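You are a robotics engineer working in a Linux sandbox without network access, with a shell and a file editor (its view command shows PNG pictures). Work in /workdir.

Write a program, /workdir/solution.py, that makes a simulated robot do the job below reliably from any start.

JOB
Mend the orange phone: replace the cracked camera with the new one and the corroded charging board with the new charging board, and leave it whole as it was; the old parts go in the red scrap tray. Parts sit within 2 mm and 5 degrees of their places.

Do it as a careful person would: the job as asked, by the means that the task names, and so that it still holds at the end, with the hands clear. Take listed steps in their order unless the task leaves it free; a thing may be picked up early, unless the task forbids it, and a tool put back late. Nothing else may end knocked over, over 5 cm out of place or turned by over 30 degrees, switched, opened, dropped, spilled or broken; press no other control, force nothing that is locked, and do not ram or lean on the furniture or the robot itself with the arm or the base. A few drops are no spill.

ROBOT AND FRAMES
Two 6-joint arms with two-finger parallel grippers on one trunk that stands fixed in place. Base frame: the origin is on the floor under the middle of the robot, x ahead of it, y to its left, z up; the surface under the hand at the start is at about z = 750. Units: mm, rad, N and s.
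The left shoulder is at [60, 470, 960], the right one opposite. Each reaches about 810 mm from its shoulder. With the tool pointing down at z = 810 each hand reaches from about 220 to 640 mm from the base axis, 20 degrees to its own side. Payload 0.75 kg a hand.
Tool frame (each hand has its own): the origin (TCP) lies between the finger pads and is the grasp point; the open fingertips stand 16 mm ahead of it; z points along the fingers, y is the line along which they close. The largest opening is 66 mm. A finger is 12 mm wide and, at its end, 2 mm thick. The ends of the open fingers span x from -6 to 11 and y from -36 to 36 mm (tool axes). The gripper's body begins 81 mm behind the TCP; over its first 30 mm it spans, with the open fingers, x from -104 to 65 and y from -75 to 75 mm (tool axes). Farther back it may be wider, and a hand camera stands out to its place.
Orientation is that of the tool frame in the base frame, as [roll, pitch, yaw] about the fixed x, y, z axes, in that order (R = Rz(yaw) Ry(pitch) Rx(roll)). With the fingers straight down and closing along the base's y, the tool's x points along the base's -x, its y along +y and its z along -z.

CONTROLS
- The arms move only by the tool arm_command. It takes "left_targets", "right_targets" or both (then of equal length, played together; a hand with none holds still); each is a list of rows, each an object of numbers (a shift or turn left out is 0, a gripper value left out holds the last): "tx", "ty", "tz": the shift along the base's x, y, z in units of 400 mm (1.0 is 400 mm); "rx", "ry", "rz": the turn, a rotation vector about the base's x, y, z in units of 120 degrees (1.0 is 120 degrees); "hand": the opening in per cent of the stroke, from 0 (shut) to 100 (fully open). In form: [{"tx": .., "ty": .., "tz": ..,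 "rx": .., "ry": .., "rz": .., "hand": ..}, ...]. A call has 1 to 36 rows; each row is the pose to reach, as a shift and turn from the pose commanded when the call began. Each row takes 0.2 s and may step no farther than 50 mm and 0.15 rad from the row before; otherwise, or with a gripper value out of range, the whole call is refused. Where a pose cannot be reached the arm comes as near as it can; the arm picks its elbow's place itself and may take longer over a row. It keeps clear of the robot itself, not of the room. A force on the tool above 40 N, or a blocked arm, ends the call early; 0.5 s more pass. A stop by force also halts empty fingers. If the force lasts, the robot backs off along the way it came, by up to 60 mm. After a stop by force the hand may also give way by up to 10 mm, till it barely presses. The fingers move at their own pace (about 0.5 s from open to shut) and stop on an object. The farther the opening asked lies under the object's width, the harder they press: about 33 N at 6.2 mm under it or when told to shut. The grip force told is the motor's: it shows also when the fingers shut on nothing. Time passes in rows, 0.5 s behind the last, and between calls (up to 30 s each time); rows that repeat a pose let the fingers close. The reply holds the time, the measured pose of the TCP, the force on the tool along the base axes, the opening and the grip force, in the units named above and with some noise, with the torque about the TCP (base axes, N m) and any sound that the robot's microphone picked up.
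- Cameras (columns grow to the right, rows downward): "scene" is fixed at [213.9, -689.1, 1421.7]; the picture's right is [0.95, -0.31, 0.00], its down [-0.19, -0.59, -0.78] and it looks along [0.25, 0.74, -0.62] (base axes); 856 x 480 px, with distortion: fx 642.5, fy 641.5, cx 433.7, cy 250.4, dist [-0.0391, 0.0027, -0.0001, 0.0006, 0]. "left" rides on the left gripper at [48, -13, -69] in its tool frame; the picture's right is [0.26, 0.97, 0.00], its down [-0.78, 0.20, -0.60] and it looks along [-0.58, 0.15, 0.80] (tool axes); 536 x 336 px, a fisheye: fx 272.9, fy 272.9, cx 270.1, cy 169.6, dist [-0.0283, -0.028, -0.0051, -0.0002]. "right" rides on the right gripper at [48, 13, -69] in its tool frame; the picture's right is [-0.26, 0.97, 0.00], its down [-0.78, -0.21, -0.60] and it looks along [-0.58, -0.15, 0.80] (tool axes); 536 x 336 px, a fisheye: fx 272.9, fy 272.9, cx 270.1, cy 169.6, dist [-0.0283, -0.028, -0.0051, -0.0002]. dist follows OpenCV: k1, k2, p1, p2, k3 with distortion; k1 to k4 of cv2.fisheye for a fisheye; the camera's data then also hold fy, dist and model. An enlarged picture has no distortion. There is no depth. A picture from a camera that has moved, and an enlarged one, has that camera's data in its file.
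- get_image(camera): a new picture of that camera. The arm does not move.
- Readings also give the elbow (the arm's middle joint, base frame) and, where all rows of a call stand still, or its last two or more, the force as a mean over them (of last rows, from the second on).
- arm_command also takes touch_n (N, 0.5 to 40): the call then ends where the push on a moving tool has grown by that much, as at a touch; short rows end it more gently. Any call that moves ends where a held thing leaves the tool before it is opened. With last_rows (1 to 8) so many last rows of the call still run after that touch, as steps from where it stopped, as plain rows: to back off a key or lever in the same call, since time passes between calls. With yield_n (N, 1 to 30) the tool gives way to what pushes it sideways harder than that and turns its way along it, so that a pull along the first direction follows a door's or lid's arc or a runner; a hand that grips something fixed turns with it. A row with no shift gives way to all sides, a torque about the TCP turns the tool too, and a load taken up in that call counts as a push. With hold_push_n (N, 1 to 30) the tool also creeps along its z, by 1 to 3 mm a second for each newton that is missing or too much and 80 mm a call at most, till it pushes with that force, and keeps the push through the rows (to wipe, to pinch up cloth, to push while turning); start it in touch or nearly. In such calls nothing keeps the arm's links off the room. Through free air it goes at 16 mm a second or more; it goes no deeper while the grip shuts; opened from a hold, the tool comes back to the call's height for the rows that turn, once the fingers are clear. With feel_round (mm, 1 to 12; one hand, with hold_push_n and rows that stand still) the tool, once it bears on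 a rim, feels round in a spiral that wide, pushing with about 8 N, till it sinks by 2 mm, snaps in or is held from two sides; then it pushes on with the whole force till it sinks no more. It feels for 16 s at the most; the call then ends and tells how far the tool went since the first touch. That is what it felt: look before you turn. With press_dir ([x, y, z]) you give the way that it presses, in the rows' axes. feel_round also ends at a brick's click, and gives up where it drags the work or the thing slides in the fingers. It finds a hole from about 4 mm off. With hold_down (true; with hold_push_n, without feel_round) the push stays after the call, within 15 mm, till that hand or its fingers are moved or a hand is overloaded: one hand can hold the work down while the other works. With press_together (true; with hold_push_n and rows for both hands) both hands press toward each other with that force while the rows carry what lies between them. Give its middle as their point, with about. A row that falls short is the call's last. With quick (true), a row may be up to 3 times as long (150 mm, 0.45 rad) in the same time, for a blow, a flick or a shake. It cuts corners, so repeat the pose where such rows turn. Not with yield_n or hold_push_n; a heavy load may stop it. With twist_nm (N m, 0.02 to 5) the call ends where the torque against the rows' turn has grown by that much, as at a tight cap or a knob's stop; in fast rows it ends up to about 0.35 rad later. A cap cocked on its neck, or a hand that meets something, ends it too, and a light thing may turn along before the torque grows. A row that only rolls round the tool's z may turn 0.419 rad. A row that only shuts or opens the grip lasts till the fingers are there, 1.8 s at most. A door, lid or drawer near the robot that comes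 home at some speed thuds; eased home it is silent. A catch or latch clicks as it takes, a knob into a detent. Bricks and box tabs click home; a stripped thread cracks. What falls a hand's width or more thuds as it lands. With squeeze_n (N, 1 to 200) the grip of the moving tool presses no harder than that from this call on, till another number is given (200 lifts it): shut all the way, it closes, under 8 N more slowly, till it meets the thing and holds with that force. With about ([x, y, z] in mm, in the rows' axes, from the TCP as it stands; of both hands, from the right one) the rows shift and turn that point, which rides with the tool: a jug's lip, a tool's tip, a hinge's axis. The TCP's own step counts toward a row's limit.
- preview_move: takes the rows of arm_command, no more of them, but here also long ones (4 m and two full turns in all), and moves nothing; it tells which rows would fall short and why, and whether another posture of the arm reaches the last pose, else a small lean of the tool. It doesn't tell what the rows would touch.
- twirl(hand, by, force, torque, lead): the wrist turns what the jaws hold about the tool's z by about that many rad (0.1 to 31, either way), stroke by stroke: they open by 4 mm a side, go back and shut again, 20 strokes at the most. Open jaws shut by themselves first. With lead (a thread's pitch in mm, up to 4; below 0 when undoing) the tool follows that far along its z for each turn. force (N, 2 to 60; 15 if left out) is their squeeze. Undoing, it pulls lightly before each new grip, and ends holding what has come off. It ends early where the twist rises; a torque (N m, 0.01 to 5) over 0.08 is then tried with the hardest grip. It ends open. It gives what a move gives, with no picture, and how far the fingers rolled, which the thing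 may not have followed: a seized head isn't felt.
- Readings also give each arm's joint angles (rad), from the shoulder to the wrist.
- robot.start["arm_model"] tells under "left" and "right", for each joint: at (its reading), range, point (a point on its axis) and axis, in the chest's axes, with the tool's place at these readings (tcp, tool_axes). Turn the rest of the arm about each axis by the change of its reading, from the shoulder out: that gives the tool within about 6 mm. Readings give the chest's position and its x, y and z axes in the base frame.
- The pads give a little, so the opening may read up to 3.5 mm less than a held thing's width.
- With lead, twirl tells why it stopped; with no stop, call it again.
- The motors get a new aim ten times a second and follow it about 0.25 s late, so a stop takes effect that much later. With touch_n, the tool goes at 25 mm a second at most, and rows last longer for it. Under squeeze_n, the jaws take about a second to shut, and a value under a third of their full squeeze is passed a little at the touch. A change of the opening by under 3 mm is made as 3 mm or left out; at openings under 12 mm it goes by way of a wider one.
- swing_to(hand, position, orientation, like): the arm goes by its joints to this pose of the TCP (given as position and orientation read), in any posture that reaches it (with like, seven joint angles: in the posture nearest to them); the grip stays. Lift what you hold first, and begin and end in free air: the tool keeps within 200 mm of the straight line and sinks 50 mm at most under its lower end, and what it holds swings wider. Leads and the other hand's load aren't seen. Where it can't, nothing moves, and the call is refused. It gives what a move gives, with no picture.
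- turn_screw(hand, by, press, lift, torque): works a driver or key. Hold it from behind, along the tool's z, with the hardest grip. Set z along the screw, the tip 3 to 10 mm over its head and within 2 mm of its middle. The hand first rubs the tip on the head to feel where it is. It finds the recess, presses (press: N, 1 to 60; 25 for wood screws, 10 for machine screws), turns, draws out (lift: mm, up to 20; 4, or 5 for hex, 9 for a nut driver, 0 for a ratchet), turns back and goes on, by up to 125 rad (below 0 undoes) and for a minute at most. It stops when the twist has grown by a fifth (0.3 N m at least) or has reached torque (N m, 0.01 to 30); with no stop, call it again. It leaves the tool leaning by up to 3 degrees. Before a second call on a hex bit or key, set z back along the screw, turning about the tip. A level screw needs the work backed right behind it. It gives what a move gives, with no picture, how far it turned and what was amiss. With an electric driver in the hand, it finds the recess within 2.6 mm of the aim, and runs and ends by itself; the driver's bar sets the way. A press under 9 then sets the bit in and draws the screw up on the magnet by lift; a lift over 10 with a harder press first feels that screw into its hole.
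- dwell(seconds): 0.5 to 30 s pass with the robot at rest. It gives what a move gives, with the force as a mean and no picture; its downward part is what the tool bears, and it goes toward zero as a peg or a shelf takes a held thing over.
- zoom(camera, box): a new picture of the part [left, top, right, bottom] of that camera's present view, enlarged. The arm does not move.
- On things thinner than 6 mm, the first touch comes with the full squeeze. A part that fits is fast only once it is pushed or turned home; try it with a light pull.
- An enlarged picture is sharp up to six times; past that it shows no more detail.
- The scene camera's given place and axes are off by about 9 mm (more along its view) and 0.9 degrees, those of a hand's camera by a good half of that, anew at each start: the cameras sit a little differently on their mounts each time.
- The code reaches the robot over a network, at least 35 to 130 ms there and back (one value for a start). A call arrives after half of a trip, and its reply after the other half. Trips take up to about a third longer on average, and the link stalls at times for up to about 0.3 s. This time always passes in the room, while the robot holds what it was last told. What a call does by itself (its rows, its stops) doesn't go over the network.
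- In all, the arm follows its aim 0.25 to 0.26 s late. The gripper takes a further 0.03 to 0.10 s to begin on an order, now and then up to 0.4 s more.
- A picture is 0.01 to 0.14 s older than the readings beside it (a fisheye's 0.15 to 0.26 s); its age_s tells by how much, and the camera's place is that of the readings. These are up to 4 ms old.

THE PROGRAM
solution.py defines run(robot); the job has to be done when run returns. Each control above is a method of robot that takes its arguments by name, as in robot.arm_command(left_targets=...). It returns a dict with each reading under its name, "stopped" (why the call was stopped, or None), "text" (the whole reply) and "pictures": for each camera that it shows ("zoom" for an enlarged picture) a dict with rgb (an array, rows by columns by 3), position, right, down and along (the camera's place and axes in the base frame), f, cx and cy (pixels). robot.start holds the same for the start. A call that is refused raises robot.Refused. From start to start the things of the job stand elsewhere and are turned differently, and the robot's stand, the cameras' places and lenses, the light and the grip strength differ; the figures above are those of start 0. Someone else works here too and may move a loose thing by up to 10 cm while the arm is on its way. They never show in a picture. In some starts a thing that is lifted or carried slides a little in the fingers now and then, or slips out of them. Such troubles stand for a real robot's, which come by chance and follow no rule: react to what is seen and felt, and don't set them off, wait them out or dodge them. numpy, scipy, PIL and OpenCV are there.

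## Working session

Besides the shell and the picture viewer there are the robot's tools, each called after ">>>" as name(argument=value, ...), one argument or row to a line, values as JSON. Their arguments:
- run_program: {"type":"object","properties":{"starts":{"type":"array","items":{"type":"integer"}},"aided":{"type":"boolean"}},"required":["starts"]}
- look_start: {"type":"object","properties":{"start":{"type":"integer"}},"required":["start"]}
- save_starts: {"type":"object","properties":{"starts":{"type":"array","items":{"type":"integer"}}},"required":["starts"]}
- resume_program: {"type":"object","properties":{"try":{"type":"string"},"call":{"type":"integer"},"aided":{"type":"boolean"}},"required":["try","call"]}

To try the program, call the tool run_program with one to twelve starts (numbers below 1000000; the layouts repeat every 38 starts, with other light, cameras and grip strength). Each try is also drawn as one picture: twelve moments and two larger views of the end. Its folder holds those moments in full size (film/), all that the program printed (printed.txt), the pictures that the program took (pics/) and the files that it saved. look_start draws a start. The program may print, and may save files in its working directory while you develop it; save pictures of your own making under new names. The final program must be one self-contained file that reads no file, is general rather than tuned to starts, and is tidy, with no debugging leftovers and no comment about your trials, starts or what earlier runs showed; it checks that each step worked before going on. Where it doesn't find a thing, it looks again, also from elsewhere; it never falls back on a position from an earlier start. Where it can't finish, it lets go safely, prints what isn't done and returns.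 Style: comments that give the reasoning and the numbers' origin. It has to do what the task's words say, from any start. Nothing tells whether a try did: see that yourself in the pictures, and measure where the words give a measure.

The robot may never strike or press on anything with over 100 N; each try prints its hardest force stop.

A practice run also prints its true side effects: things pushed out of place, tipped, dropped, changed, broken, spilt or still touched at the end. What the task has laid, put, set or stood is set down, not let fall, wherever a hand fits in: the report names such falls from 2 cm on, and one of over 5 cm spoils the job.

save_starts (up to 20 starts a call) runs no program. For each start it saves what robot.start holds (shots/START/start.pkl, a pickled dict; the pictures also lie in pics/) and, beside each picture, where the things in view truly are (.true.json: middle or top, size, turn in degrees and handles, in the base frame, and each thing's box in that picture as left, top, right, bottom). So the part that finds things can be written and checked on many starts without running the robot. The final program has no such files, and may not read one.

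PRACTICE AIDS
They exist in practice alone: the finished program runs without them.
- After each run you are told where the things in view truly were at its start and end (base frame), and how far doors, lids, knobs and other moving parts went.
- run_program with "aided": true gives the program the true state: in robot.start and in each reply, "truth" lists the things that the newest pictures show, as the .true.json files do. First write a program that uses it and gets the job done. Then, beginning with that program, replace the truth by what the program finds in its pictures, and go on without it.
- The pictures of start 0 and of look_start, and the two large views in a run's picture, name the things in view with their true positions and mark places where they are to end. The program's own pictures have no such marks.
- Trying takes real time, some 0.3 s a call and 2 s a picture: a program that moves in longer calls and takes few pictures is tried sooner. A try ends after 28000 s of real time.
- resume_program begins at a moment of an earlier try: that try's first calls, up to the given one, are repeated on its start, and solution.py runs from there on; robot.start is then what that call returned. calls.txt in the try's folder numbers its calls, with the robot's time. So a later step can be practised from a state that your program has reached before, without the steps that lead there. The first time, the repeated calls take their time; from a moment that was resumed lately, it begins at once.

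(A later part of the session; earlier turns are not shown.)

```bash
cd /workdir; sed -n 330,600p src/f_job.py
```

```text
            points, floor, clearance, pace = np.vstack([points, carry(self.hold, self.load.shape.sole)]), 24, 9, 12
        turn = heading_of(goal) - heading_of(start)
        change = gap(shifted(goal, (0, 0, 0, 0, 0, -turn)), start)
        count = 1 + int(max(norm(change[:3]), 150 * abs(turn), 150 * norm(change[3:])) / pace)
        way = [shifted(shifted(start, change * k / count), (0, 0, 0, 0, 0, turn * k / count)) for k in range(count + 1)]
        relief = Relief(self.scene(self.load), (start[:3, 3] + goal[:3, 3]) / 2, pace - 2)
        lifts = np.array([max(0, clearance - relief.gap(p), floor - p[:, 2].min()) for p in (carry(tool, points) for tool in way)])
        lifts = (lifts - pace * abs(np.subtract.outer(range(count + 1), range(count + 1)))).max(1)  # no steeper than 45 degrees
        way = [shifted(tool, (0, 0, lift)) for tool, lift in zip(way, lifts)]
        hand.move(way[0], *way, pace=1.5 * pace, opening=opening)
        if lifts[-1] > 2:
            hand.move(goal, pace=10)

    def over(self, place, height):
        """The tool's pose that puts the load this high over a place."""
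        return shifted(place @ inv(self.hold), (0, 0, height))

    def height(self, place):
        """How high the load's middle is over where it would be at a place."""
        return (carry(self.hand.tool @ self.hold, self.load.shape.foot) - carry(place, self.load.shape.foot))[2]

    def pick(self, part, grip):
        hand = self.hand

        def over(height):
            return shifted(part.place @ grip.tool, height * part.place[:3, 2])

        self.travel(over(24), grip.opening)
        self.see(part)
        for _ in range(5):
            hand.move(over(11), pace=5)
            self.see(part, mm=1)
            poised = shifted(over(4.5), 2 * hand.slant())
            hand.move(poised, pace=2)
            hand.settle(poised, NEAR * (0.7 if grip.opening - grip.width < 5 else 1.2), 5)
            hand.move(shifted(over(0), 2 * hand.slant()), pace=2, free=False)
            hand.level(over(0)[2, 3])
            note("down", gap(hand.tool, over(0)))  #DEV
            if gap(hand.tool, over(0))[2] < 0.9:  # else a fingertip has landed on the part
                break
        else:
            part.sure = False
            raise Mishap(f"the fingers do not get round the {part.name}")
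        hand.fingers(0)
        # The fingers have centred the part between them and turned it square.
        miss = six(inv(hand.tool @ inv(grip.tool) @ grip.frame) @ part.place @ grip.frame) * (1, 0, 1, 1, 1, 0)
        note("gripped", hand.opening, miss[:3], miss[3:] / DEG)  #DEV
        if abs(hand.opening + 1.1 - grip.width) > 2:
            part.sure = False
            raise Mishap(f"the fingers have missed the {part.name}")
        self.load, self.grip, self.hold = part, grip, inv(grip.tool) @ grip.frame @ small(miss) @ inv(grip.frame)
        self.see_load(spread((0.6, 0.1, 0.15), (0.2, 0.2, 0.1)))
        # The soft arm pulls with about 1 N for each millimetre that it lags, till the clips let go.
        low = hand.tool
        for pull in (8, 14, 22, 30):
            hand.move(shifted(low, (0, 0, pull)), pace=pull / 8, free=False)
            if gap(hand.tool, low)[2] > 3:
                hand.move(shifted(low, (0, 0, 13)), pace=3)
                return self.see_load()
        self.let_go()
        raise Mishap(f"the {part.name} does not come out")

    def let_go(self):
        """Open the fingers and draw them up, slowly while they are beside the part."""
        self.scene()
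        self.hand.fingers(self.grip.opening)
        self.load = None
        self.hand.move(*(shifted(self.hand.tool, (0, 0, z)) for z in (2, 4, 6, 9, 14, 22)))

    def lay(self, goal, where):
        hand, part = self.hand, self.load
        self.travel(self.over(goal, 24))
        views = self.see_load()
        if where == SCRAP:
            before = self.tray.place
            self.see(self.tray, views)
            goal = self.tray.place @ inv(before) @ goal
        hand.move(self.over(goal, 5), pace=6)
        hand.settle(self.over(goal, 5), spread(1.2, 1), 3)
        hand.move(self.over(goal, -0.7), pace=2, free=False)
        height = self.height(goal)
        note("laid", height)  #DEV
        self.let_go()
        if abs(height) > 2:
            part.sure = False
            raise Mishap(f"the {part.name} has come to rest on something")
        part.place = goal
        self.see(part)

    def seat(self):
        """Set the load in its place and push it home, aiming a little differently after each failure."""
        hand, part = self.hand, self.load
        self.travel(self.over(self.phone, 11))
        for attempt, nudge in enumerate(((0, 0), (0, 0), (0.9, 0), (-0.9, 0), (0, 0.9), (0, -0.9))):
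            goal, snaps = shifted(self.phone, (*nudge, 0)), hand.sounds.count("snap")
            self.see_load()
            hand.move(self.over(goal, 7), pace=2)
            hand.settle(self.over(goal, 7), NEAR, 5)
            self.see_load()
            # It meets its clips 0.8 mm over its seat, and the last way down is the shoulder's arc.
            poised = shifted(self.over(goal, 0.8), 2 * hand.slant())
            hand.move(poised, pace=1.5, free=False)
            hand.settle(poised, FINE, 10, slanted=True)
            hand.sink(self.height(goal) + 1)
            note("sunk", part, hand.tool @ self.hold, attempt)  #DEV
            if hand.sounds.count("snap") == snaps:
                hand.bear((5, 9) if part is self.back else (5, 9, 14, 20))  # any harder, and it slides in the fingers
            if hand.sounds.count("snap") > snaps:
                self.let_go()
                return self.confirm(part)
            self.see_load()
            if (part is self.back or attempt) and self.at_home(part, shifted(hand.tool @ self.hold, (0, 0, -0.8)), 1.3):
                self.let_go()
                if self.press(part):
                    return self.confirm(part)
                part.sure = False
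                break
            hand.move(self.over(self.phone, 11), pace=2, free=False)
        raise Mishap(f"the {part.name} does not click in")

    def press(self, part):
        """Press with the shut fingertips on a part that lies in its place. True if it clicks."""
        hand, snaps = self.hand, self.hand.sounds.count("snap")
        grips = [grip for grip in part.grips if not grip.cost]
        grip = grips[np.argmin([hand.strain(self.phone @ grip.tool) for grip in grips])]
        top = shifted(self.phone @ grip.tool, (0, 0, part.shape.top - grip.frame[2, 3]))
        self.travel(shifted(top, (0, 0, 15)), 0)
        self.look()
        hand.move(shifted(top, (0, 0, 4)), pace=3)
        hand.settle(shifted(top, (0, 0, 4)), spread(1, 1), 3)
        hand.move(shifted(top, (0, 0, -1.5)), pace=1.5, free=False)
        if hand.sounds.count("snap") == snaps:
            hand.bear((12, 20, 26, 32) if part is self.back else (9, 15, 22))
        hand.move(shifted(top, (0, 0, 20)), pace=4, free=False)
        hand.fingers(STROKE)
        return hand.sounds.count("snap") > snaps

    def confirm(self, part):
        """Check that a part which has clicked sits in its place."""
        part.place = self.phone
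        self.see(part, mm=1)
        if not self.at_home(part, part.place, 1.6):
            part.sure = False
            raise Mishap(f"the {part.name} sits awry")
        part.place = self.phone

    def loose(self):
        """How many parts lie in the phone unclipped: each of the six that is out accounts for one pop."""
        out = 6 - sum(part.place is self.phone for part in self.parts)
        return self.sounds.count("pop") - self.sounds.count("snap") - out - self.unexplained

    def secure(self):
        """Press home what has popped out unasked, the last put in first. Pressing a lid presses what is under it."""
        under = {self.back: self.parts[1:], self.cover: [self.new_camera], self.speaker: [self.new_board]}
        hidden = []
        for part in (self.back, self.battery, self.speaker, self.cover, self.new_board, self.old_board, self.new_camera):
            if part.place is self.phone and part not in hidden:
                hidden += under.get(part, [])
                if self.loose() > 0:
                    note("securing", part.name)  #DEV
                    self.use(min(self.hands, key=lambda hand: min(hand.strain(self.phone @ grip.tool) for grip in part.grips)))
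                    if not self.press(part):
                        self.see(part)
                        if part.place is not self.phone:
                            part.sure = False
                            self.bring(part, SEAT)
        if self.back.place is not self.phone or self.loose() < 0:
            self.unexplained += self.loose()

    def recover(self):
        """After a mishap: get into free air, and put down whatever is still in the hand."""
        hand = self.hand
        if self.load:
            hand.fingers(0)
            if abs(hand.opening + 1.1 - self.grip.width) > 2:
                self.scene()
                self.load.sure, self.load = False, None
        if not self.load:
            hand.fingers(min(STROKE, hand.opening + 7))
        hand.move(shifted(hand.tool, (0, 0, 8 if self.load else 25)), pace=3, free=False)
        hand.swing(hand.reading)  # a stop leaves the arm's aim unknown
        if self.load:
            self.see_load()
            self.grip = copy.copy(self.grip)
            self.grip.tool = inv(self.hold)
            places, liking = self.spots(self.load, BETWEEN)
            costs = self.costs(self.load, hand, [self.grip], places)[0] + liking
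            if not costs.size or np.isinf(costs.min()):
                raise Trouble(f"there is no room to put down the {self.load.name}")
            self.lay(places[costs.argmin()], BETWEEN)

    def arrived(self, part, where):
        if where == SEAT:
            return part.place is self.phone
        if where == ASIDE:
            return part.middle[2] < 1
        sole = carry(inv(self.tray.place) @ part.place, part.shape.sole)
        return bool((abs(sole) < (47, 59, TRAY.top)).all())

    def bring(self, part, where):
        """Get a part to where it belongs, taking up the work anew after each mishap."""
        shaken = False
        for _ in range(16):
            try:
                if shaken:
                    self.recover()
                    shaken = False
                for thing in [self.tray] * (where == SCRAP) + [part]:
                    if not thing.sure:
                        self.find(thing)
                if where == SEAT:
                    self.secure()
                if self.arrived(part, where):
                    return
                hand, grip, goal, stage = self.plan(part, where)
                self.use(hand)
                self.pick(part, grip)
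                self.seat() if stage == SEAT else self.lay(goal, stage)
            except Mishap as mishap:
                print(f"Trying again: {mishap}")
                note("MISHAP", mishap)  #DEV
                shaken = True
        raise Trouble(f"the {part.name} could not be put {where}")

    def steps(self):
        """The leaflet's order: open the phone, change the camera, change the board, close it."""
        lids = [self.back, self.battery, self.speaker, self.cover]
        return ([(part, ASIDE) for part in lids]
                + [(self.old_camera, SCRAP), (self.new_camera, SEAT), (self.old_board, SCRAP), (self.new_board, SEAT)]
                + [(part, SEAT) for part in lids[::-1]])

    def withdraw(self):
        if self.load:
            self.recover()
        if self.hand:
            self.hand.move(shifted(self.hand.tool, (0, 0, max(0, 80 - self.hand.tool[2, 3]))))
            self.hand.park()


def run(robot):
    job = Job(robot)
    steps = job.steps()
    try:
        job.survey()
        while steps:
            note("checkpoint", job, len(steps))  #DEV
            job.bring(*steps[0])
            steps.pop(0)
        if job.loose() > 0:
            job.bring(job.back, ASIDE)
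            job.bring(job.back, SEAT)
        print("The phone is mended.")
    except (Trouble, Mishap) as trouble:
        print(f"Stopped: {trouble}. Not done: " + "; ".join(f"{part.name} {where}" for part, where in steps))
        note("STOPPED", trouble)  #DEV
    job.withdraw()
```

```bash
cd /workdir; cat src/c_vision.py
```

```text
# ---------------------------------------------------------------- vision

def tone(rgb):
    """Colours on a scale on which an edge is about as strong in shade as in light."""
    return np.log(np.asarray(rgb, np.float32) + 25)


class View:
    """An enlarged picture (a pinhole view) and, once it is known, the camera's pose."""

    def __init__(self, picture):
        self.rgb = np.ascontiguousarray(picture["rgb"])
        self.f = picture["f"]
        self.centre = np.array([picture["cx"], picture["cy"]])
        axes = np.c_[picture["right"], picture["down"], picture["along"]]
        self.pose = pose(picture["position"], Rotation.from_matrix(axes).as_matrix())
        self.soft = cv2.GaussianBlur(self.rgb.astype(np.float32), (0, 0), 0.8)

    def pixels(self, points):
        """Project points that are given in the camera's frame."""
        return self.centre + self.f * points[..., :2] / np.maximum(points[..., 2:], 1e-3)

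    def rays(self, pixels):
        return np.concatenate([(pixels - self.centre) / self.f, np.ones_like(pixels[..., :1])], -1)

    def inside(self, pixels, margin):
        return ((pixels > margin) & (pixels < np.array(self.rgb.shape[1::-1]) - 1 - margin)).all(-1)

    def sample(self, pixels):
        pixels = pixels.astype(np.float32)
        return cv2.remap(self.soft, pixels[..., 0], pixels[..., 1], cv2.INTER_CUBIC,
                         borderMode=cv2.BORDER_REPLICATE)

    def on_plane(self, pixels, z):
        """Where the rays through these pixels meet the level plane at z."""
        rays = self.rays(pixels) @ self.pose[:3, :3].T
        return self.pose[:3, 3] + rays * (z - self.pose[2, 3]) / np.minimum(rays[..., 2:], -1e-3)

    def from_above(self, middle, half, z, step):
        """The picture laid out on the plane at z: colours, points and where it is valid."""
        x, y = np.meshgrid(*(m + np.arange(-h, h + step / 2, step) for m, h in zip(middle, half)))
        points = np.stack([x, y, np.full_like(x, z)], -1)
        pixels = self.pixels(carry(inv(self.pose), points))
        return self.sample(pixels), points, self.inside(pixels, 1)


class Edges:
    """Points on edges, with each edge's direction and the step in tone across it.

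    The step is the tone to the right of the direction, as the camera sees it, less the tone to
    its left. Zero stands for a step of any kind, NaN for a thin light line.
    """

    def __init__(self, points=(), along=(), step=()):
        self.points, self.along, self.step = (np.reshape(a, (-1, 3)) for a in (points, along, step))

    @classmethod
    def line(cls, start, end, step, pitch, trim=0.4):
        start, end = np.array(start, float), np.array(end, float)
        length = norm(end - start)
        count = max(1, int(round((length - 2 * trim) / pitch)))
        trim = min(trim, length / 2)
        places = trim + (np.arange(count) + 0.5) / count * (length - 2 * trim)
        along = unit(end - start)
        return cls(start + places[:, None] * along, np.tile(along, (count, 1)), np.tile(step, (count, 1)))

    @classmethod
    def join(cls, many):
        many = [cls()] + list(many)
        return cls(*(np.vstack([getattr(e, name) for e in many]) for name in ("points", "along", "step")))

    def moved(self, matrix):
        return Edges(carry(matrix, self.points), self.along @ matrix[:3, :3].T, self.step)

    def only(self, chosen):
        return Edges(self.points[chosen], self.along[chosen], self.step[chosen])

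    def __len__(self):
        return len(self.points)


PROFILE_STEP = 0.5  # px between the samples of a profile across an edge
BLOOM = 0.3  # px; light spills over an edge by about this much, which the fit must not take for nearness


def edge_profiles(view, to_camera, edges, reach):
    """Look across each edge in the picture.

    Returns for each offset up to reach (px) how well it matches the edge, from 0 to 1, the raw
    response for exact peaks and which side is lighter; then how the edge would move across
    itself with a shift of its point, and where it is in the picture.
    """
    points = carry(to_camera, edges.points)
    pixels = view.pixels(points)
    along = unit(view.pixels(points + 0.01 * edges.along @ to_camera[:3, :3].T) - pixels)
    across = np.c_[-along[:, 1], along[:, 0]]
    offsets = np.arange(-reach - 2, reach + 2.1, PROFILE_STEP)
    line = pixels[:, None] + offsets[None, :, None] * across[:, None]
    colour = sum(view.sample(line + k * along[:, None]) for k in (-1.5, 0, 1.5)) / 3
    # The edge lies where the colour itself changes fastest; brightness only scales that.
    slope = (colour[:, 5:-3] - colour[:, 3:-5]) / (colour.mean(2, keepdims=True)[:, 4:-4] + 25)
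    change = tone(colour[:, 8:]) - tone(colour[:, :-8])
    wanted = unit(np.nan_to_num(edges.step))[:, None]
    known = wanted.any(2)
    agrees = np.where(known, (unit(change) * wanted).sum(2), 0.8)
    response = norm(colour[:, 5:-3] - colour[:, 3:-5], axis=2) * (agrees > 0.2)
    strength = norm(slope, axis=2) * np.clip(agrees, 0, 1) ** 2
    strength = strength ** 2 / (strength ** 2 + 0.06 ** 2)  # grain gives steps of about 0.02
    thin = np.isnan(edges.step[:, 0])
    grey = tone(colour[thin, :, :2].mean(2))
    response[thin] = 2 * grey[:, 4:-4] - grey[:, 8:] - grey[:, :-8]
    flanks = np.clip(grey[:, 4:-4] - np.maximum(grey[:, 8:], grey[:, :-8]), 0, None)
    strength[thin] = flanks ** 2 / (flanks ** 2 + 0.015 ** 2)  # the grid is only 10 % lighter
    strength *= view.inside(line[:, 4:-4], 2)
    slide = np.c_[across, -(across * points[:, :2]).sum(1) / points[:, 2]] * view.f / points[:, 2:]
    return strength, response, np.tanh(change.mean(2) / 0.3) * ~thin[:, None], slide, pixels


def fit_edges(sightings, sigma, start=np.eye(4), search=True):
    """Find the pose X that lays model edges on the pictures.

    Each sighting is (view, A, edges), where A @ X takes the edges into that camera's frame.
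    X is expected within sigma of no change at all. Returns X, the share of the edge points
    that were found and the standard deviations of X.
    """
    sightings = [s for s in sightings if len(s[2])]
    if not sightings:
        return start, 0.0, sigma
    found = start.copy()

    def look(reach):
        parts = []
        for view, ahead, edges in sightings:
            strength, response, lighter, slide, pixels = edge_profiles(view, ahead @ found, edges, reach)
            slide = slide @ ahead[:3, :3]
            jacobian = np.c_[slide, np.cross(carry(found, edges.points), slide)]
            parts.append((strength, response, jacobian, lighter, np.isnan(edges.step[:, 0]), pixels))
        strength, response, *rest = map(np.concatenate, zip(*parts))
        peak = np.zeros(response.shape, bool)
        peak[:, 1:-1] = (response[:, 1:-1] > response[:, :-2]) & (response[:, 1:-1] >= response[:, 2:])
        return strength * peak, response, *rest

    wander = np.percentile(norm(look(1)[2] * sigma, axis=1), 80)  # px
    if search and wander > 1.5:
        strength, _, jacobian, *_ = look(int(min(60, 3 * wander + 3)))
        found = small(best_shift(strength, jacobian, sigma, wander)) @ found
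    firmness = np.r_[sigma, BLOOM] ** -2.0
    for width in (3, 2, 1.5, 1, 1, 0.8):
        reach = int(2 * width + 2)
        strength, response, jacobian, lighter, thin, pixels = look(reach)
        offsets = np.arange(strength.shape[1]) * PROFILE_STEP - reach
        best = np.clip((strength / (1 + (offsets / (1.5 * width)) ** 2)).argmax(1), 1, len(offsets) - 2)
        rows = np.arange(len(best))
        before, top, after = (response[rows, best + k] for k in (-1, 0, 1))
        miss = offsets[best] + PROFILE_STEP * np.clip(
            0.5 * (after - before) / np.maximum(2 * top - before - after, 1e-6), -1, 1)
        jacobian, step = np.c_[jacobian, -lighter[rows, best]], np.zeros(7)
        for _ in range(4):
            left = miss - jacobian @ step
            # Neighbouring points share their errors, so each counts as if it were good to 1 px;
            # the grid is printed to 0.15 mm only and counts less still.
            weight = strength[rows, best] / (1 + (left / width) ** 2) ** 2 * np.where(thin, 0.3, 1)
            normal = jacobian.T @ (jacobian * weight[:, None]) + np.diag(firmness)
            step = np.linalg.solve(normal, jacobian.T @ (weight * miss) - np.r_[six(found), 0] * firmness)
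        found = small(step[:6]) @ found
    hit = (strength[rows, best] > 0.3) & (abs(left) < 1.3)
    note("fit", sightings, pixels, hit, left, step[6])  #DEV
    return found, hit.mean(), np.sqrt(np.diag(inv(normal)))[:6]


def best_shift(strength, jacobian, sigma, wander):
    """The small change of pose that most edge points vote for, sought from coarse to fine."""
    chance = np.random.default_rng(0)
    keep = chance.permutation(len(strength))[:400]
    strength, jacobian = strength[keep].astype(np.float32), jacobian[keep]
    middle = strength.shape[1] // 2
    rows = np.arange(len(strength))
    tries = np.vstack([np.zeros(6), chance.normal(size=(3000, 6)) * sigma * 1.3])
    blur = max(wander / 3, 1.5)
    while True:
        radius = int(2 * blur / PROFILE_STEP)
        padded = np.pad(strength, ((0, 0), (radius, radius)))
        votes = np.max([padded[:, k:k + strength.shape[1]] / (1 + ((k - radius) * PROFILE_STEP / blur) ** 2)
                        for k in range(2 * radius + 1)], 0)
        votes -= votes.mean(1, keepdims=True)  # a point among many edges tells little
        shape = np.linalg.cholesky(inv(jacobian.T @ jacobian / len(rows) / blur ** 2 * 8 + np.diag(sigma ** -2.0)))
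        for _ in range(3):
            places = np.clip(np.rint(tries @ jacobian.T / PROFILE_STEP).astype(int) + middle, 0, 2 * middle)
            score = votes[rows, places].mean(1) - 0.004 * ((tries / sigma) ** 2).sum(1)
            best = tries[np.argsort(-score)[:40]]
            tries = np.vstack([best, np.repeat(best, 25, 0) + chance.normal(size=(1000, 6)) @ shape.T])
        if blur <= 1.5:
            return best[0]
        blur = max(blur / 2, 1.5)


def is_mat(rgb):
    red, green, blue = np.moveaxis(rgb + 4.0, -1, 0)
    return (blue > 1.18 * red) & (green > 1.12 * red) & (green > 0.62 * blue) & (blue > 50)


def grid_points(view):
    """Points on the mat's light lines: pixels, the direction across the line, and weights."""
    mat = cv2.erode(is_mat(view.soft).astype(np.uint8), np.ones((7, 7), np.uint8)) > 0
    if mat.sum() < 5000:
        return None
    grey = cv2.GaussianBlur(tone(view.rgb[..., :2].mean(2)), (0, 0), 1.3)
    gx, gy = (cv2.Sobel(grey, cv2.CV_32F, *order) / 8 for order in ((1, 0), (0, 1)))
    xx, yy, xy = (cv2.Sobel(grey, cv2.CV_32F, *order) / 4 for order in ((2, 0), (0, 2), (1, 1)))
    ridge = np.maximum(np.hypot((xx - yy) / 2, xy) - (xx + yy) / 2, 0) * mat
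    angle = np.arctan2(*(cv2.GaussianBlur(-a * ridge, (0, 0), 3) for a in (2 * xy, xx - yy))) / 2
    nx, ny = np.cos(angle), np.sin(angle)
    bend = -(xx * nx * nx + 2 * xy * nx * ny + yy * ny * ny)
    offset = (gx * nx + gy * ny) / np.maximum(bend, 1e-9)
    grain = 1.48 * np.median(abs(bend[mat]))
    on = mat & (bend > 2.5 * grain) & (abs(offset) < 0.55)
    across = np.c_[nx[on], ny[on]]
    return np.argwhere(on)[:, ::-1] + offset[on, None] * across, across, np.minimum(bend[on] / grain, 8) / 8


def pose_over_grid(view, guess):
    """The camera's pose over the mat, up to whole squares, from a guess within some 15 degrees.

    The lines' directions give the camera's axes, their spacing its height, their phase its place.
    """
    lines = grid_points(view)
    if lines is None or len(lines[0]) < 500:
        return None
    pixels, across, weight = lines
    rays = view.rays(pixels)
    planes = unit(np.cross(rays, np.c_[-across[:, 1], across[:, 0], 0 * weight]))
    axes, rows = guess[:3, :3], np.arange(len(rays))
    for width in (0.3, 0.2, 0.15, 0.1, 0.07, 0.05, 0.04, 0.03, 0.03, 0.02, 0.02):
        normals = planes @ axes.T
        runs = (abs(normals[:, 1]) < abs(normals[:, 0])).astype(int)  # 0: along x, 1: along y
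        miss = normals[rows, runs]
        jacobian = np.cross(normals, np.eye(3)[runs])
        trust = weight / (1 + (miss / width) ** 2) ** 2
        axes = rot(-np.linalg.solve(jacobian.T @ (jacobian * trust[:, None]) + 1e-3 * np.eye(3),
                                    jacobian.T @ (trust * miss))) @ axes
    rays = rays @ axes.T
    trust = trust * (rays[:, 2] < -0.45)
    place = (rays[:, :2] / -np.minimum(rays[:, 2:], -0.1))[rows, 1 - runs]
    heights = guess[2, 3] * np.exp(np.arange(-0.25, 0.25, 0.002))
    waves = trust * np.exp(2j * np.pi * heights[:, None] * place / GRID)
    sums = np.stack([waves[:, runs == k].sum(1) for k in (1, 0)], 1)
    best = abs(sums).sum(1).argmax()
    if abs(sums[best]).sum() < 0.5 * trust.sum():
        return None
    return pose([*(-np.angle(sums[best]) / (2 * np.pi) * GRID), heights[best]], axes)
```

```bash
cd /workdir; cat src/c_wshapes.py; cat dev/harness.py; cat dev/off.py; cat dev/build.py dev/ed.py
```

```text
# ---------------------------------------------------------------- solid models

def ring(x0, x1, y0, y1, z, radius=0.0):
    """The corners of a level rectangle, rounded by the radius."""
    if not radius:
        return np.array([(x1, y1, z), (x0, y1, z), (x0, y0, z), (x1, y0, z)], float)
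    centres = ring(x0 + radius, x1 - radius, y0 + radius, y1 - radius, z)
    angles = (np.arange(4)[:, None] + np.linspace(0, 1, 5)) * np.pi / 2
    corners = (centres[:, None] + radius * np.stack([np.cos(angles), np.sin(angles), 0 * angles], -1)).reshape(-1, 3)
    return corners[norm(corners - np.roll(corners, 1, 0), axis=1) > 1e-6]


def block(x, y, z, colour, radius=0.0):
    """An upright block between these bounds."""
    return ring(*x, *y, z[0], radius), ring(*x, *y, z[1], radius), colour


def disc(x, y, radius, z, colour):
    return block((x - radius, x + radius), (y - radius, y + radius), z, colour, radius)


class Shape:
    """A rigid thing made of convex blocks, each a lower ring, an upper ring and a colour.

    A block without a colour only hides what lies behind it. The first blocks, as many as are
    called blunt, have no edges sharp enough to measure by.
    """

    def __init__(self, name, *blocks, blunt=0, pitch=1.0):
        self.name = name
        planes, colours, edges = [], [], []
        for low, high, colour in blocks:
            planes.append(np.unique(ConvexHull(np.vstack([low, high])).equations.round(6), axis=0))
            colours += [colour or (np.nan,) * 3] * len(planes[-1])
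            if colour is None or len(planes) <= blunt:
                continue
            lines = [line for rim in (low, high) for line in zip(rim, np.roll(rim, 1, 0))]
            if len(low) == 4:
                lines += zip(low, high)
            edges += [Edges.line(a, b, (0, 0, 0), pitch) for a, b in lines if norm(a - b) > 0.5]
        self.ends = np.cumsum([len(p) for p in planes])
        self.planes, self.colours, self.edges = np.vstack(planes), np.array(colours, float), Edges.join(edges)
        self.blocks = [np.vstack(b[:2]) for b in blocks]
        self.corners = np.vstack(self.blocks)
        low, high = self.corners.min(0), self.corners.max(0)
        self.foot = np.r_[(low + high)[:2] / 2, low[2]]  # the middle of its underside
        self.top, self.radius = high[2], norm((high - low)[:2]) / 2
        self.sole = Edges.join(Edges.line(a, b, (0, 0, 0), 4.0, 0) for low, _, _ in blocks if low[0, 2] < self.foot[2] + 0.5
                               for a, b in zip(low, np.roll(low, 1, 0))).points
        self.rims = [high for _, high, colour in blocks if colour]

    def cast(self, origin, rays):
        """How far along each ray this thing is met, and on which of its planes."""
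        toward = rays @ self.planes[:, :3].T
        toward[toward == 0] = 1e-12
        meets = -(self.planes[:, :3] @ origin + self.planes[:, 3]) / toward
        entries, exits = np.where(toward < 0, meets, -np.inf), np.where(toward > 0, meets, np.inf)
        depth, plane = np.full(len(rays), np.inf), np.zeros(len(rays), int)
        for first, end in zip([0, *self.ends], self.ends):
            entry = entries[:, first:end].max(1)
            nearer = (entry > 0) & (entry < exits[:, first:end].min(1)) & (entry < depth)
            depth[nearer], plane[nearer] = entry[nearer], first + entries[nearer, first:end].argmax(1)
        return depth, plane


def cast(view, scene, pixels):
    """What the models (shape, pose) put at these pixels: depth, colour and the face's normal."""
    rays = view.rays(pixels) @ view.pose[:3, :3].T
    depth = view.pose[2, 3] / np.maximum(-rays[:, 2], 1e-3)
    colour, normal = np.tile(MAT, (len(rays), 1)).astype(float), np.tile([0.0, 0, 1], (len(rays), 1))
    for shape, place in scene:
        corners = carry(inv(view.pose) @ place, shape.corners)
        outline = view.pixels(corners)
        near = np.flatnonzero(((pixels > outline.min(0)) & (pixels < outline.max(0))).all(1) | (corners[:, 2].min() < 1))
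        meets, plane = shape.cast(carry(inv(place), view.pose[:3, 3]), rays[near] @ place[:3, :3])
        nearer = meets < depth[near]
        near, plane = near[nearer], plane[nearer]
        depth[near], colour[near] = meets[nearer], shape.colours[plane]
        normal[near] = shape.planes[plane, :3] @ place[:3, :3].T
    return depth, colour, normal


def seen_edges(view, scene, edges):
    """Of these edges (station's frame), those that show in the view, with their steps in tone."""
    points = carry(inv(view.pose), edges.points)
    pixels = view.pixels(points)
    chosen = view.inside(pixels, 5) & (points[:, 2] > 20)
    edges, points, pixels = edges.only(chosen), points[chosen], pixels[chosen]
    along = unit(view.pixels(points + 0.01 * edges.along @ view.pose[:3, :3]) - pixels)
    across = np.c_[-along[:, 1], along[:, 0]]
    depth, colour, normal = (a.reshape(3, len(edges), *a.shape[1:]) for a in
                             cast(view, scene, np.vstack([pixels - 1.5 * across, pixels, pixels + 1.5 * across])))
    chosen = (depth[1] > points[:, 2] - 0.15) & np.isfinite(colour).all((0, 2))
    thin = np.isnan(edges.step[:, 0])
    # Side faces get about half the light of top faces, but that varies, most of all on metal;
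    # so a step between faces of steel, or from a light thing to the ground, may have either sign.
    shaded = tone(colour * (0.55 + 0.45 * np.clip(normal[..., 2:], 0, 1)))
    step = shaded[2] - shaded[0]
    sides = colour[[0, 2]]
    creased = ((normal[0] * normal[2]).sum(1) < 0.8) & (sides == STEEL).all((0, 2))
    chosen &= np.where(thin, (colour == MAT).all((0, 2)), creased | (norm(tone(colour[2]) - tone(colour[0]), axis=1) > 0.15))
    step[creased | (sides == MAT).all(2).any(0) & ~(sides == DARK).all(2).any(0)] = 0
    step[thin] = np.nan
    chosen[thin] &= is_mat(view.sample(pixels[thin][None])[0]) if thin.any() else False
    return Edges(edges.points, edges.along, step).only(chosen)


class Relief:
    """How high the modelled things stand over each square millimetre round a place."""

    def __init__(self, scene, middle, margin=0):
        self.corner = np.round(middle[:2]) - 400
        heights = np.zeros((800, 800), np.float32)
        for corners in sorted((carry(place, b) for shape, place in scene for b in shape.blocks), key=lambda c: c[:, 2].max()):
            cv2.fillConvexPoly(heights, cv2.convexHull(np.rint(corners[:, :2] - self.corner).astype(np.int32)), corners[:, 2].max())
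        self.heights = cv2.dilate(heights, cv2.getStructuringElement(cv2.MORPH_ELLIPSE, (2 * margin + 1,) * 2))

    def __call__(self, points):
        cells = np.clip(points[..., :2] - self.corner + 0.5, 0, 799).astype(int)
        return self.heights[cells[..., 1], cells[..., 0]]

    def gap(self, points):
        """By how much the points could sink before one of them touches."""
        return (points[..., 2] - self(points)).min(-1)


# ---------------------------------------------------------------- finding a thing anywhere

def probes(shape, reach):
    """Pairs of points just inside and outside each patch of colour on the thing's top."""
    inner, outer = [], []
    for rim in shape.rims:
        around = Edges.join(Edges.line(a, b, (0, 0, 0), 0.25, 0) for a, b in zip(rim, np.roll(rim, -1, 0)))
        around = around.only(np.linspace(0, len(around), 8 + int(len(around) / 16 / reach), endpoint=False).astype(int))
        inward = np.cross((0, 0, 1), around.along)
        inner.append(around.points + inward * min(reach, np.ptp(rim, axis=0)[:2].min() / 2.5))
        outer.append(around.points - inward * reach)
    pairs = np.stack([np.vstack(inner), np.vstack(outer)])
    above = shape.foot + (0, 0, 1e5)
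    depth, plane = shape.cast(above, pairs.reshape(-1, 3) - above)
    inside, outside = np.where(np.isfinite(depth)[:, None], shape.colours[plane], -1).reshape(pairs.shape)
    chosen = np.isfinite(inside + outside).all(1) & (inside != outside).any(1)
    return pairs[:, chosen] - shape.foot, inside[chosen]


def likely_places(view, shape, middle, radius, relief, tilts, raised):
    """Where within the radius the thing might lie, the likeliest first, as (score, pose).

    Every place and turn is tried on a lattice, resting on the relief. A pair of probes scores
    if the inner one is nearer to the patch's colour than the outer one: that holds in any light.
    """
    reach = np.clip(shape.radius / 13, 1.3, 5)
    pairs, colours = probes(shape, reach)
    palette, kinds = np.unique(colours, axis=0, return_inverse=True)
    picture = np.pad(tone(view.soft), ((1, 1), (1, 1), (0, 0)), constant_values=np.nan)
    fingers, tool = view.fingers
    for corners in fingers.blocks:
        outline = view.pixels(carry(inv(view.pose) @ tool, corners)) + 1
        cv2.fillConvexPoly(picture, cv2.convexHull(np.rint(outline).astype(np.int32)), (np.nan,) * 3)
    unlike = picture - tone(palette)[:, None, None]
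    unlike = norm(unlike - 0.6 * unlike.mean(3, keepdims=True), axis=3)  # brightness counts less than hue
    to_camera = inv(view.pose)

    def scores(turned, feet):
        points = (turned @ to_camera[:3, :3].T).astype(np.float32) + carry(to_camera, feet).astype(np.float32)[:, None, None]
        cells = np.clip(view.pixels(points) + 1.5, 0, np.array(picture.shape[1::-1]) - 1).astype(np.int32)
        found = unlike[kinds.ravel(), cells[..., 1], cells[..., 0]]
        return np.nan_to_num(np.clip((found[:, 1] - found[:, 0]) / 0.2, -1, 1), nan=0.2).mean(1)

    steps = np.arange(-radius, radius + reach, 1.4 * reach)
    lattice = np.stack(np.meshgrid(steps, steps, [0]), -1).reshape(-1, 3)
    lattice = lattice[norm(lattice, axis=1) < radius + reach] + (*middle[:2], 0)
    lattice = lattice[view.inside(view.pixels(carry(to_camera, lattice)), -60)]
    sole = (shape.sole - shape.foot)[::1 + len(shape.sole) // 16] * 0.8
    tries = []
    for tilt in tilts if len(lattice) else ():
        for yaw in np.linspace(0, 2 * np.pi, int(4.5 * shape.radius / reach), endpoint=False):
            axes = rot((0, 0, yaw)) @ rot(tilt)
            feet = lattice - relief.gap(lattice[:, None] + sole @ axes.T)[:, None] * (0, 0, 1)
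            feet[:, 2] = np.maximum(feet[:, 2], raised)
            score = scores(pairs @ axes.T, feet)
            tries += [(score[k], feet[k], axes) for k in np.argsort(-score)[:4]]
    chance, places = np.random.default_rng(0), []
    tries.sort(key=lambda t: -t[0])
    for _ in range(12):
        if not tries:
            break
        score, foot, axes = tries[0]
        tries = [t for t in tries if norm(t[1] - foot) > 4 * reach or shape.radius > 15 and norm(t[2] - axes) > 0.5]
        for size in (1, 1, 0.6, 0.6, 0.3):  # the middle of the best among nearby poses
            swing = reach / shape.radius
            nudges = size * chance.normal(size=(200, 6)) * ((reach,) * 2 + (1,) + (2 * swing * (len(tilts) > 1),) * 2 + (swing,))
            turns = Rotation.from_rotvec(nudges[:, 3:]).as_matrix() @ axes
            near = scores(np.einsum("kij,abj->kabi", turns, pairs), foot + nudges[:, :3])
            best = np.argsort(-near)[:10]
            score, foot, axes = near[best].mean(), foot + nudges[best, :3].mean(0), rot(nudges[best, 3:].mean(0)) @ axes
        places.append((score, pose(foot, axes) @ pose(-shape.foot)))
    return sorted(places, key=lambda p: -p[0])


def measure(views, scene, shape, place, sigma, about=None):
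    """Fit a thing, expected within sigma (its own axes) of a place: its pose and share of edges."""
    about = pose(shape.foot) if about is None else about
    for search in (True, False):
        frame, edges = place @ about, shape.edges.moved(place)
        sightings = [(view, inv(view.pose) @ frame, seen_edges(view, scene + [view.fingers, (shape, place)], edges).moved(inv(frame)))
                     for view in views]
        found, share, _ = fit_edges(sightings, sigma, search=search)
        place = frame @ found @ inv(about)
    return place, share * min(1, sum(len(s[2]) for s in sightings) / 30)


# ---- development harness
import pickle, time, sys, traceback, io, base64, zlib
np.set_printoptions(precision=2, suppress=True, linewidth=200)
LOG = []; OUT = open('out.txt', 'w'); CALLS = [0]; T0 = time.time(); JOB = []; TRUTH = {}; STATE = None
class Rec:
    def __init__(s, robot):
        s._r = robot; s.start = robot.start; s.Refused = robot.Refused
        for t in robot.start.get('truth') or []: TRUTH[t['name']] = t
    def __getattr__(s, n):
        if n.startswith('__'): raise AttributeError(n)
        f = getattr(s._r, n)
        def g(**kw):
            r = f(**kw); CALLS[0] += 1
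            k = dict(r)
            if k.get('pictures'):
                k['pictures'] = {c: dict(p, rgb=cv2.imencode('.jpg', p['rgb'], [cv2.IMWRITE_JPEG_QUALITY, 97, cv2.IMWRITE_JPEG_SAMPLING_FACTOR, cv2.IMWRITE_JPEG_SAMPLING_FACTOR_444])[1].tobytes()) for c, p in k['pictures'].items()}
                r['pictures'][list(r['pictures'])[0]]['call'] = CALLS[0]
                for t in r.get('truth') or []:
                    if 'centre' in t and t['name'] in TRUTH and t['name'] != 'battery cell' and norm(np.subtract(t['centre'], TRUTH[t['name']]['centre'])) > 6 and not (JOB and JOB[0].load and JOB[0].load.name in t['name']) and TRUTH[t['name']].get('free', 1):
                        say('   TRUTH moved', t['name'], TRUTH[t['name']]['centre'], '->', t['centre'], t['yaw'], t['tilt'])
                    TRUTH[t['name']] = dict(t, free=not (JOB and JOB[0].load and JOB[0].load.name in t['name']))
            LOG.append((n, kw, k))
            extra = [l for l in r.get('text', '').split('\n') if l.startswith('heard') or n not in ('zoom', 'get_image') and not l.startswith(('left_', 'right_', 'chest', 'clock', 'right joints', 'left joints'))]
            if extra or r.get('stopped'): say('   TEXT', extra or r.get('stopped'))
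            return r
        return g
def say(*a): print('[%d]' % CALLS[0], *a, file=OUT, flush=True)
_View = View.__init__
def _vinit(s, picture): _View(s, picture); s.call = picture.get('call', 0)
View.__init__ = _vinit
def rel(part, place):
    ph = JOB[0].phone if JOB and JOB[0].phone is not None else np.eye(4); p = inv(ph) @ place; f = carry(p, part.shape.foot)
    s = '%s %s yaw %.1f tilt %.1f' % (part.name, f, yaw_of(p) / DEG, tilt_of(p) / DEG)
    if norm(f - part.shape.foot) < 16: s += ' off %s' % (f - part.shape.foot)
    t, c = TRUTH.get(part.name.replace('battery', 'slim battery')), TRUTH.get('phone chassis')
    if t and c: s += ' |true %s %.0f %.0f' % (np.r_[np.subtract(t['centre'], c['centre'])[:2], t['foot_top_z'][0] - 750].round(0), t['yaw'] + 90, t['tilt'])
    return s
def note(kind, *a):
    if kind == 'fit': pass
    elif kind == 'follow': LOG.append(('follow', CALLS[0], a))
    elif kind == 'settle': say('      settle', a[0], a[1][:3], a[1][3:] / DEG)
    elif kind == 'view': LOG.append(('view', a[0].call, a[0].pose.copy(), *a[1:]))
    elif kind == 'checkpoint': JOB[:] = [a[0]]; checkpoint(*a)
    elif kind in ('spot', 'inspected', 'see', 'load', 'sunk'):
        LOG.append(('part', CALLS[0], kind, a[0].name, a[1].copy(), a[2], [(s.name, p.copy()) for s, p in JOB[0].scene(a[0])] if JOB else []))
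        say(kind, rel(a[0], a[1]), *(['%.2f' % x if np.isscalar(x) else np.r_[x[:3], x[3:] / DEG] for x in a[2:]]))
    elif kind == 'plan': say('PLAN', a[1], a[2], 'grip', a[3].frame[:2, 3], round(yaw_of(a[3].frame) / DEG), 'lean %.0f' % (np.arccos(-a[3].tool[2, 2]) / DEG), rel(a[0], a[4]).split('|')[0], '%.1f' % a[5])
    elif kind == 'down': say('   down', a[0][:3], a[0][3:] / DEG)
    elif kind == 'phone': say(kind, a[0][:3, 3], yaw_of(a[0]) / DEG, a[1])
    else: say(kind, *a)
class _P(pickle.Pickler):
    def persistent_id(s, o):
        if isinstance(o, Rec): return 'robot'
        if isinstance(o, Shape): return 'shape ' + o.name
        if isinstance(o, type) and o.__name__ in ('Hand', 'Job', 'Part', 'Grip'): return 'class ' + o.__name__
def checkpoint(job, name):
    b = io.BytesIO(); _P(b).dump((job, name, TRUTH)); open('ck_%d.pkl' % CALLS[0], 'wb').write(b.getvalue())
    say('==== STEP', name, job.steps()[-name][0].name, job.steps()[-name][1], 'real %.0f' % (time.time() - T0))
def restore(blob, robot):
    class U(pickle.Unpickler):
        def persistent_load(s, p): return robot if p == 'robot' else SHAPES[p[6:]] if p.startswith('shape') else globals()[p[6:]]
    job, left, truth = U(io.BytesIO(zlib.decompress(base64.b64decode(blob)))).load(); TRUTH.update(truth); JOB[:] = [job]
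    return job, left
_init = Job.__init__
def _jinit(s, robot): _init(s, robot); JOB[:] = [s]
Job.__init__ = _jinit
def experiment(robot):
    if STATE is None: return main(robot)
    job, left = restore(STATE, robot); steps = job.steps()[-left:]
    Job.__new__ = lambda cls, robot: job; Job.__init__ = lambda s, r: None; Job.survey = lambda s: None
    full = Job.steps; first = [True]
    Job.steps = lambda s: steps if first and first.pop() else full(s)
    main(robot)
def run(robot):
    robot = Rec(robot)
    try: experiment(robot)
    except Exception as e:
        say(traceback.format_exc()); print('EXC', repr(e))
    finally:
        pickle.dump(LOG, open('log.pkl', 'wb')); say('real time %.0f' % (time.time() - T0))
import sys,pickle; sys.path.insert(0,'/workdir/dev')
from lib import *
np.set_printoptions(precision=2,suppress=True,linewidth=200)
class Run:
    def __init__(s,name,first=0):
        s.L=pickle.load(open(f'/workdir/runs/{name}/log.pkl','rb')); s.views={}; s.replies={}; s.parts=[]; n=first
        for e in s.L:
            if e[0]=='part': s.parts.append(e[1:]); continue
            if e[0] in('fit','follow','settle','start'): continue
            if e[0]=='view':
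                if e[1] in s.views: v=s.views[e[1]]; v.pose=e[2]; v.known=True; v.extra=e[3:]; v.fingers=(finger_shape(e[4]),e[3])
                continue
            n+=1; s.replies[n]=e
            for c,p in (e[2].get('pictures') or {}).items():
                v=View(dict(p,rgb=cv2.imdecode(np.frombuffer(p['rgb'],np.uint8),1))); v.call=n; v.known=False; v.truth=e[2].get('truth'); s.views[n]=v
def bgr(v): return np.ascontiguousarray(v.rgb[:,:,::-1])
def rect(v,x0,x1,y0,y1,z,k,ticks=5,gain=1):
    X,Y=np.meshgrid(np.arange(x0,x1,1/k),np.arange(y1,y0,-1/k)); uv=v.pixels(carry(inv(v.pose),np.stack([X,Y,np.full_like(X,z)],-1))).astype(np.float32)
    im=cv2.remap(bgr(v),uv[...,0],uv[...,1],cv2.INTER_CUBIC)
    if gain!=1: im=(255*(im/255)**(1/gain)).astype(np.uint8)
    if ticks:
        for x in np.arange(np.ceil(x0/ticks)*ticks,x1,ticks):
            u=int(round((x-x0)*k)); cv2.line(im,(u,0),(u,6),(0,255,255)); cv2.putText(im,'%g'%x,(u-8,16),0,.36,(0,255,255))
            for y in np.arange(np.ceil(y0/ticks)*ticks,y1,ticks): cv2.circle(im,(u,int(round((y1-y)*k))),1,(255,0,255),-1)
        for y in np.arange(np.ceil(y0/ticks)*ticks,y1,ticks):
            w=int(round((y1-y)*k)); cv2.line(im,(0,w),(6,w),(0,255,255)); cv2.putText(im,'%g'%y,(8,w+3),0,.36,(0,255,255))
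    cv2.putText(im,'#%s z=%g'%(v.call,z),(30,im.shape[0]-6),0,.45,(0,255,0))
    return im
def sheet(ims,cols,out='/workdir/pics/t.png',scale=1):
    h=max(i.shape[0] for i in ims); w=max(i.shape[1] for i in ims)
    ims=[cv2.copyMakeBorder(i,0,h-i.shape[0],0,w-i.shape[1],0) for i in ims]
    while len(ims)%cols: ims.append(np.zeros_like(ims[0]))
    im=np.vstack([np.hstack(ims[i:i+cols]) for i in range(0,len(ims),cols)])
    if scale!=1: im=cv2.resize(im,None,fx=scale,fy=scale,interpolation=cv2.INTER_AREA if scale<1 else cv2.INTER_CUBIC)
    cv2.imwrite(out,im)
def lab(v,gain=1):
    im=bgr(v)
    if gain!=1: im=(255*(im/255)**(1/gain)).astype(np.uint8)
    cv2.putText(im,'#%s'%v.call,(4,14),0,.5,(0,255,0)); return im

I4=np.eye(4); LAST={}
import lib
lib.SHAPES
def _note(kind,*a):
    if kind=='fit': LAST['fit']=a
lib.note=_note
def drawfit(k=1,gain=1.2,crop=None):
    S,pix,hit,left,bl=LAST['fit']; out=[]; n=0
    for v,_,e in S:
        im=lab(v,gain); im=cv2.resize(im,None,fx=k,fy=k,interpolation=cv2.INTER_CUBIC)
        for p,h in zip(pix[n:n+len(e)],hit[n:n+len(e)]):
            q=((p+.5)*k-.5).round().astype(int)
            if 0<=q[0]<im.shape[1] and 0<=q[1]<im.shape[0]: im[q[1],q[0]]=(0,255,0) if h else (255,0,255)
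        if crop:
            c=np.clip((pix[n:n+len(e)].mean(0)*k).astype(int)-crop//2,0,im.shape[0]-crop); im=im[c[1]:c[1]+crop,c[0]:c[0]+crop]
        n+=len(e); out.append(im)
    return out
def hidden(v): return [carry(inv(v.pose)@v.fingers[1],b) for b in v.fingers[0].blocks]
import io
def ck(path):
    class U(pickle.Unpickler):
        def persistent_load(s,p): return None if p=='robot' else lib.SHAPES[p[6:]] if p.startswith('shape') else getattr(lib,p[6:])
    return U(open(path,'rb')).load()[0]
SH={'phone back':BACK,'battery':BATTERY,'speaker housing':SPEAKER,'mainboard cover':COVER,'cracked camera':CAMERA,'new camera':CAMERA,'corroded charging board':BOARD,'new charging board':BOARD,'scrap tray':TRAY}
def refit(R,call,sigma=None,nv=2,kind=None):
    c,k,name,place,share,scene=[p for p in R.parts if p[0]==call and (kind is None or p[1]==kind)][0]
    V=[R.views[n] for n in sorted(R.views) if n<=call][-nv:]
    q,s=measure(V,[(lib.SHAPES[n],p) for n,p in scene],SH[name],place,spread(.02,.02) if sigma is None else sigma)
    return q,s,V
"""build.py final | build.py dev [checkpoint.pkl] | build.py EXPERIMENT.py [checkpoint.pkl]"""
import sys,glob,re,base64,zlib
src=''.join(open(f).read() for f in sorted(glob.glob('/workdir/src/*.py')))
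if sys.argv[1]=='final':
    out='\n'.join(l for l in src.split('\n') if not l.endswith('#DEV')); out=re.sub(r'\n{4,}','\n\n\n',out)
else:
    out=src.replace('def run(robot):','def main(robot):')+open('/workdir/dev/harness.py').read()+(open(sys.argv[1]).read() if sys.argv[1]!='dev' else '')
    if len(sys.argv)>2:
        out+='\nSTATE=%r\nCALLS[0]=%s\n'%(base64.b64encode(zlib.compress(open(sys.argv[2],'rb').read())),re.search(r'ck_(\d+)',sys.argv[2]).group(1))
open('/workdir/solution.py','w').write(out); open('/workdir/dev/lib.py','w').write(src)
compile(out,'solution.py','exec')
def sub(f,a,b):
    f='/workdir/'+f; s=open(f).read(); assert s.count(a)==1,(f,s.count(a),a); open(f,'w').write(s.replace(a,b,1))
def between(f,a,b,new):
    f='/workdir/'+f; s=open(f).read(); assert s.count(a)==1,(f,s.count(a),a); i=s.index(a); j=s.index(b,i) if b else len(s); open(f,'w').write(s[:i]+new+s[j:])
```

```bash
cd /workdir/runs; for s in 0 7; do echo == $s; ls 017_start$s | tr '\n' ' '; grep -E "STEP|PLAN|STOPPED|MISHAP|phone " 017_start$s/out.txt | grep -v -E "see|load|spot|insp" | cut -c1-200; done; echo; echo == 3; tail -25 017_start3/out.txt | cut -c1-220
```

```text
== 0
calls.txt ck_110.pkl ck_144.pkl ck_169.pkl ck_50.pkl ck_78.pkl film film.png log.pkl out.txt pics printed.txt solution.py [27] phone [ 427.57 -112.42   -0.  ] -0.005302591558631619 0.9422066549912435
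[50] ==== STEP 12 phone back aside real 128
[50] PLAN aside right grip [0. 0.] 0 lean 0 phone back [   0.01 -105.     -0.  ] yaw 0.0 tilt 0.0  1.3
[78] ==== STEP 11 battery aside real 191
[78] PLAN aside right grip [-5.  0.] 0 lean 0 battery [-119.99 -105.01    0.  ] yaw 0.0 tilt 0.0  1.8
[110] ==== STEP 10 speaker housing aside real 252
[110] PLAN aside right grip [-50.7   0. ] 0 lean 0 speaker housing [ -89.98 -165.01    0.  ] yaw 90.0 tilt 0.0  2.9
[144] ==== STEP 9 mainboard cover aside real 319
[144] PLAN aside right grip [46.  0.] 0 lean 6 mainboard cover [-120.    -30.01    0.  ] yaw 0.0 tilt 0.0  4.3
[169] ==== STEP 8 cracked camera in the scrap tray real 381
[169] STOPPED there is no way to get hold of the cracked camera and put it in the scrap tray
== 7
calls.txt ck_111.pkl ck_139.pkl ck_165.pkl ck_50.pkl ck_81.pkl film film.png log.pkl out.txt pics printed.txt solution.py [27] phone [452.65 -87.35  -0.  ] -0.0015286882199216998 0.9088005677785663
[50] ==== STEP 12 phone back aside real 130
[50] PLAN aside right grip [0. 0.] 0 lean 0 phone back [   0. -105.    0.] yaw 0.0 tilt 0.0  1.3
[81] ==== STEP 11 battery aside real 198
[81] PLAN aside right grip [-5.  0.] 0 lean 0 battery [-120. -120.   -0.] yaw 0.0 tilt 0.0  1.9
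[111] ==== STEP 10 speaker housing aside real 257
[111] PLAN aside right grip [-50.7   0. ] 0 lean 0 speaker housing [-120.  -45.   -0.] yaw 30.0 tilt 0.0  3.0
[139] ==== STEP 9 mainboard cover aside real 316
[139] PLAN aside right grip [46.  0.] 0 lean 6 mainboard cover [  45. -180.    0.] yaw 30.0 tilt 0.0  4.4
[165] ==== STEP 8 cracked camera in the scrap tray real 375
[165] STOPPED there is no way to get hold of the cracked camera and put it in the scrap tray

== 3
  File "solution.py", line 1683, in experiment
    if STATE is None: return main(robot)
                             ~~~~^^^^^^^
  File "solution.py", line 1604, in main
    job.bring(*steps[0])
    ~~~~~~~~~^^^^^^^^^^^
  File "solution.py", line 1573, in bring
    self.use(hand)
    ~~~~~~~~^^^^^^
  File "solution.py", line 1137, in use
    hand.swing(pose((x, y, 890), facing(-hand.sign * heading * DEG * (1 if hand.sign < 0 else 2))))
    ~~~~~~~~~~^^^^^^^^^^^^^^^^^^^^^^^^^^^^^^^^^^^^^^^^^^^^^^^^^^^^^^^^^^^^^^^^^^^^^^^^^^^^^^^^^^^^^
  File "solution.py", line 780, in swing
    self.read(self.robot.swing_to(hand=self.side, position=goal[:3, 3].tolist(), orientation=angles.tolist()))
              ~~~~~~~~~~~~~~~~~~~^^^^^^^^^^^^^^^^^^^^^^^^^^^^^^^^^^^^^^^^^^^^^^^^^^^^^^^^^^^^^^^^^^^^^^^^^^^^
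  File "solution.py", line 1628, in g
    r = f(**kw); CALLS[0] += 1
           ~~~~~~~~~~~~^^
Refused: it found no way there; nothing moved

[220] real time 492
```

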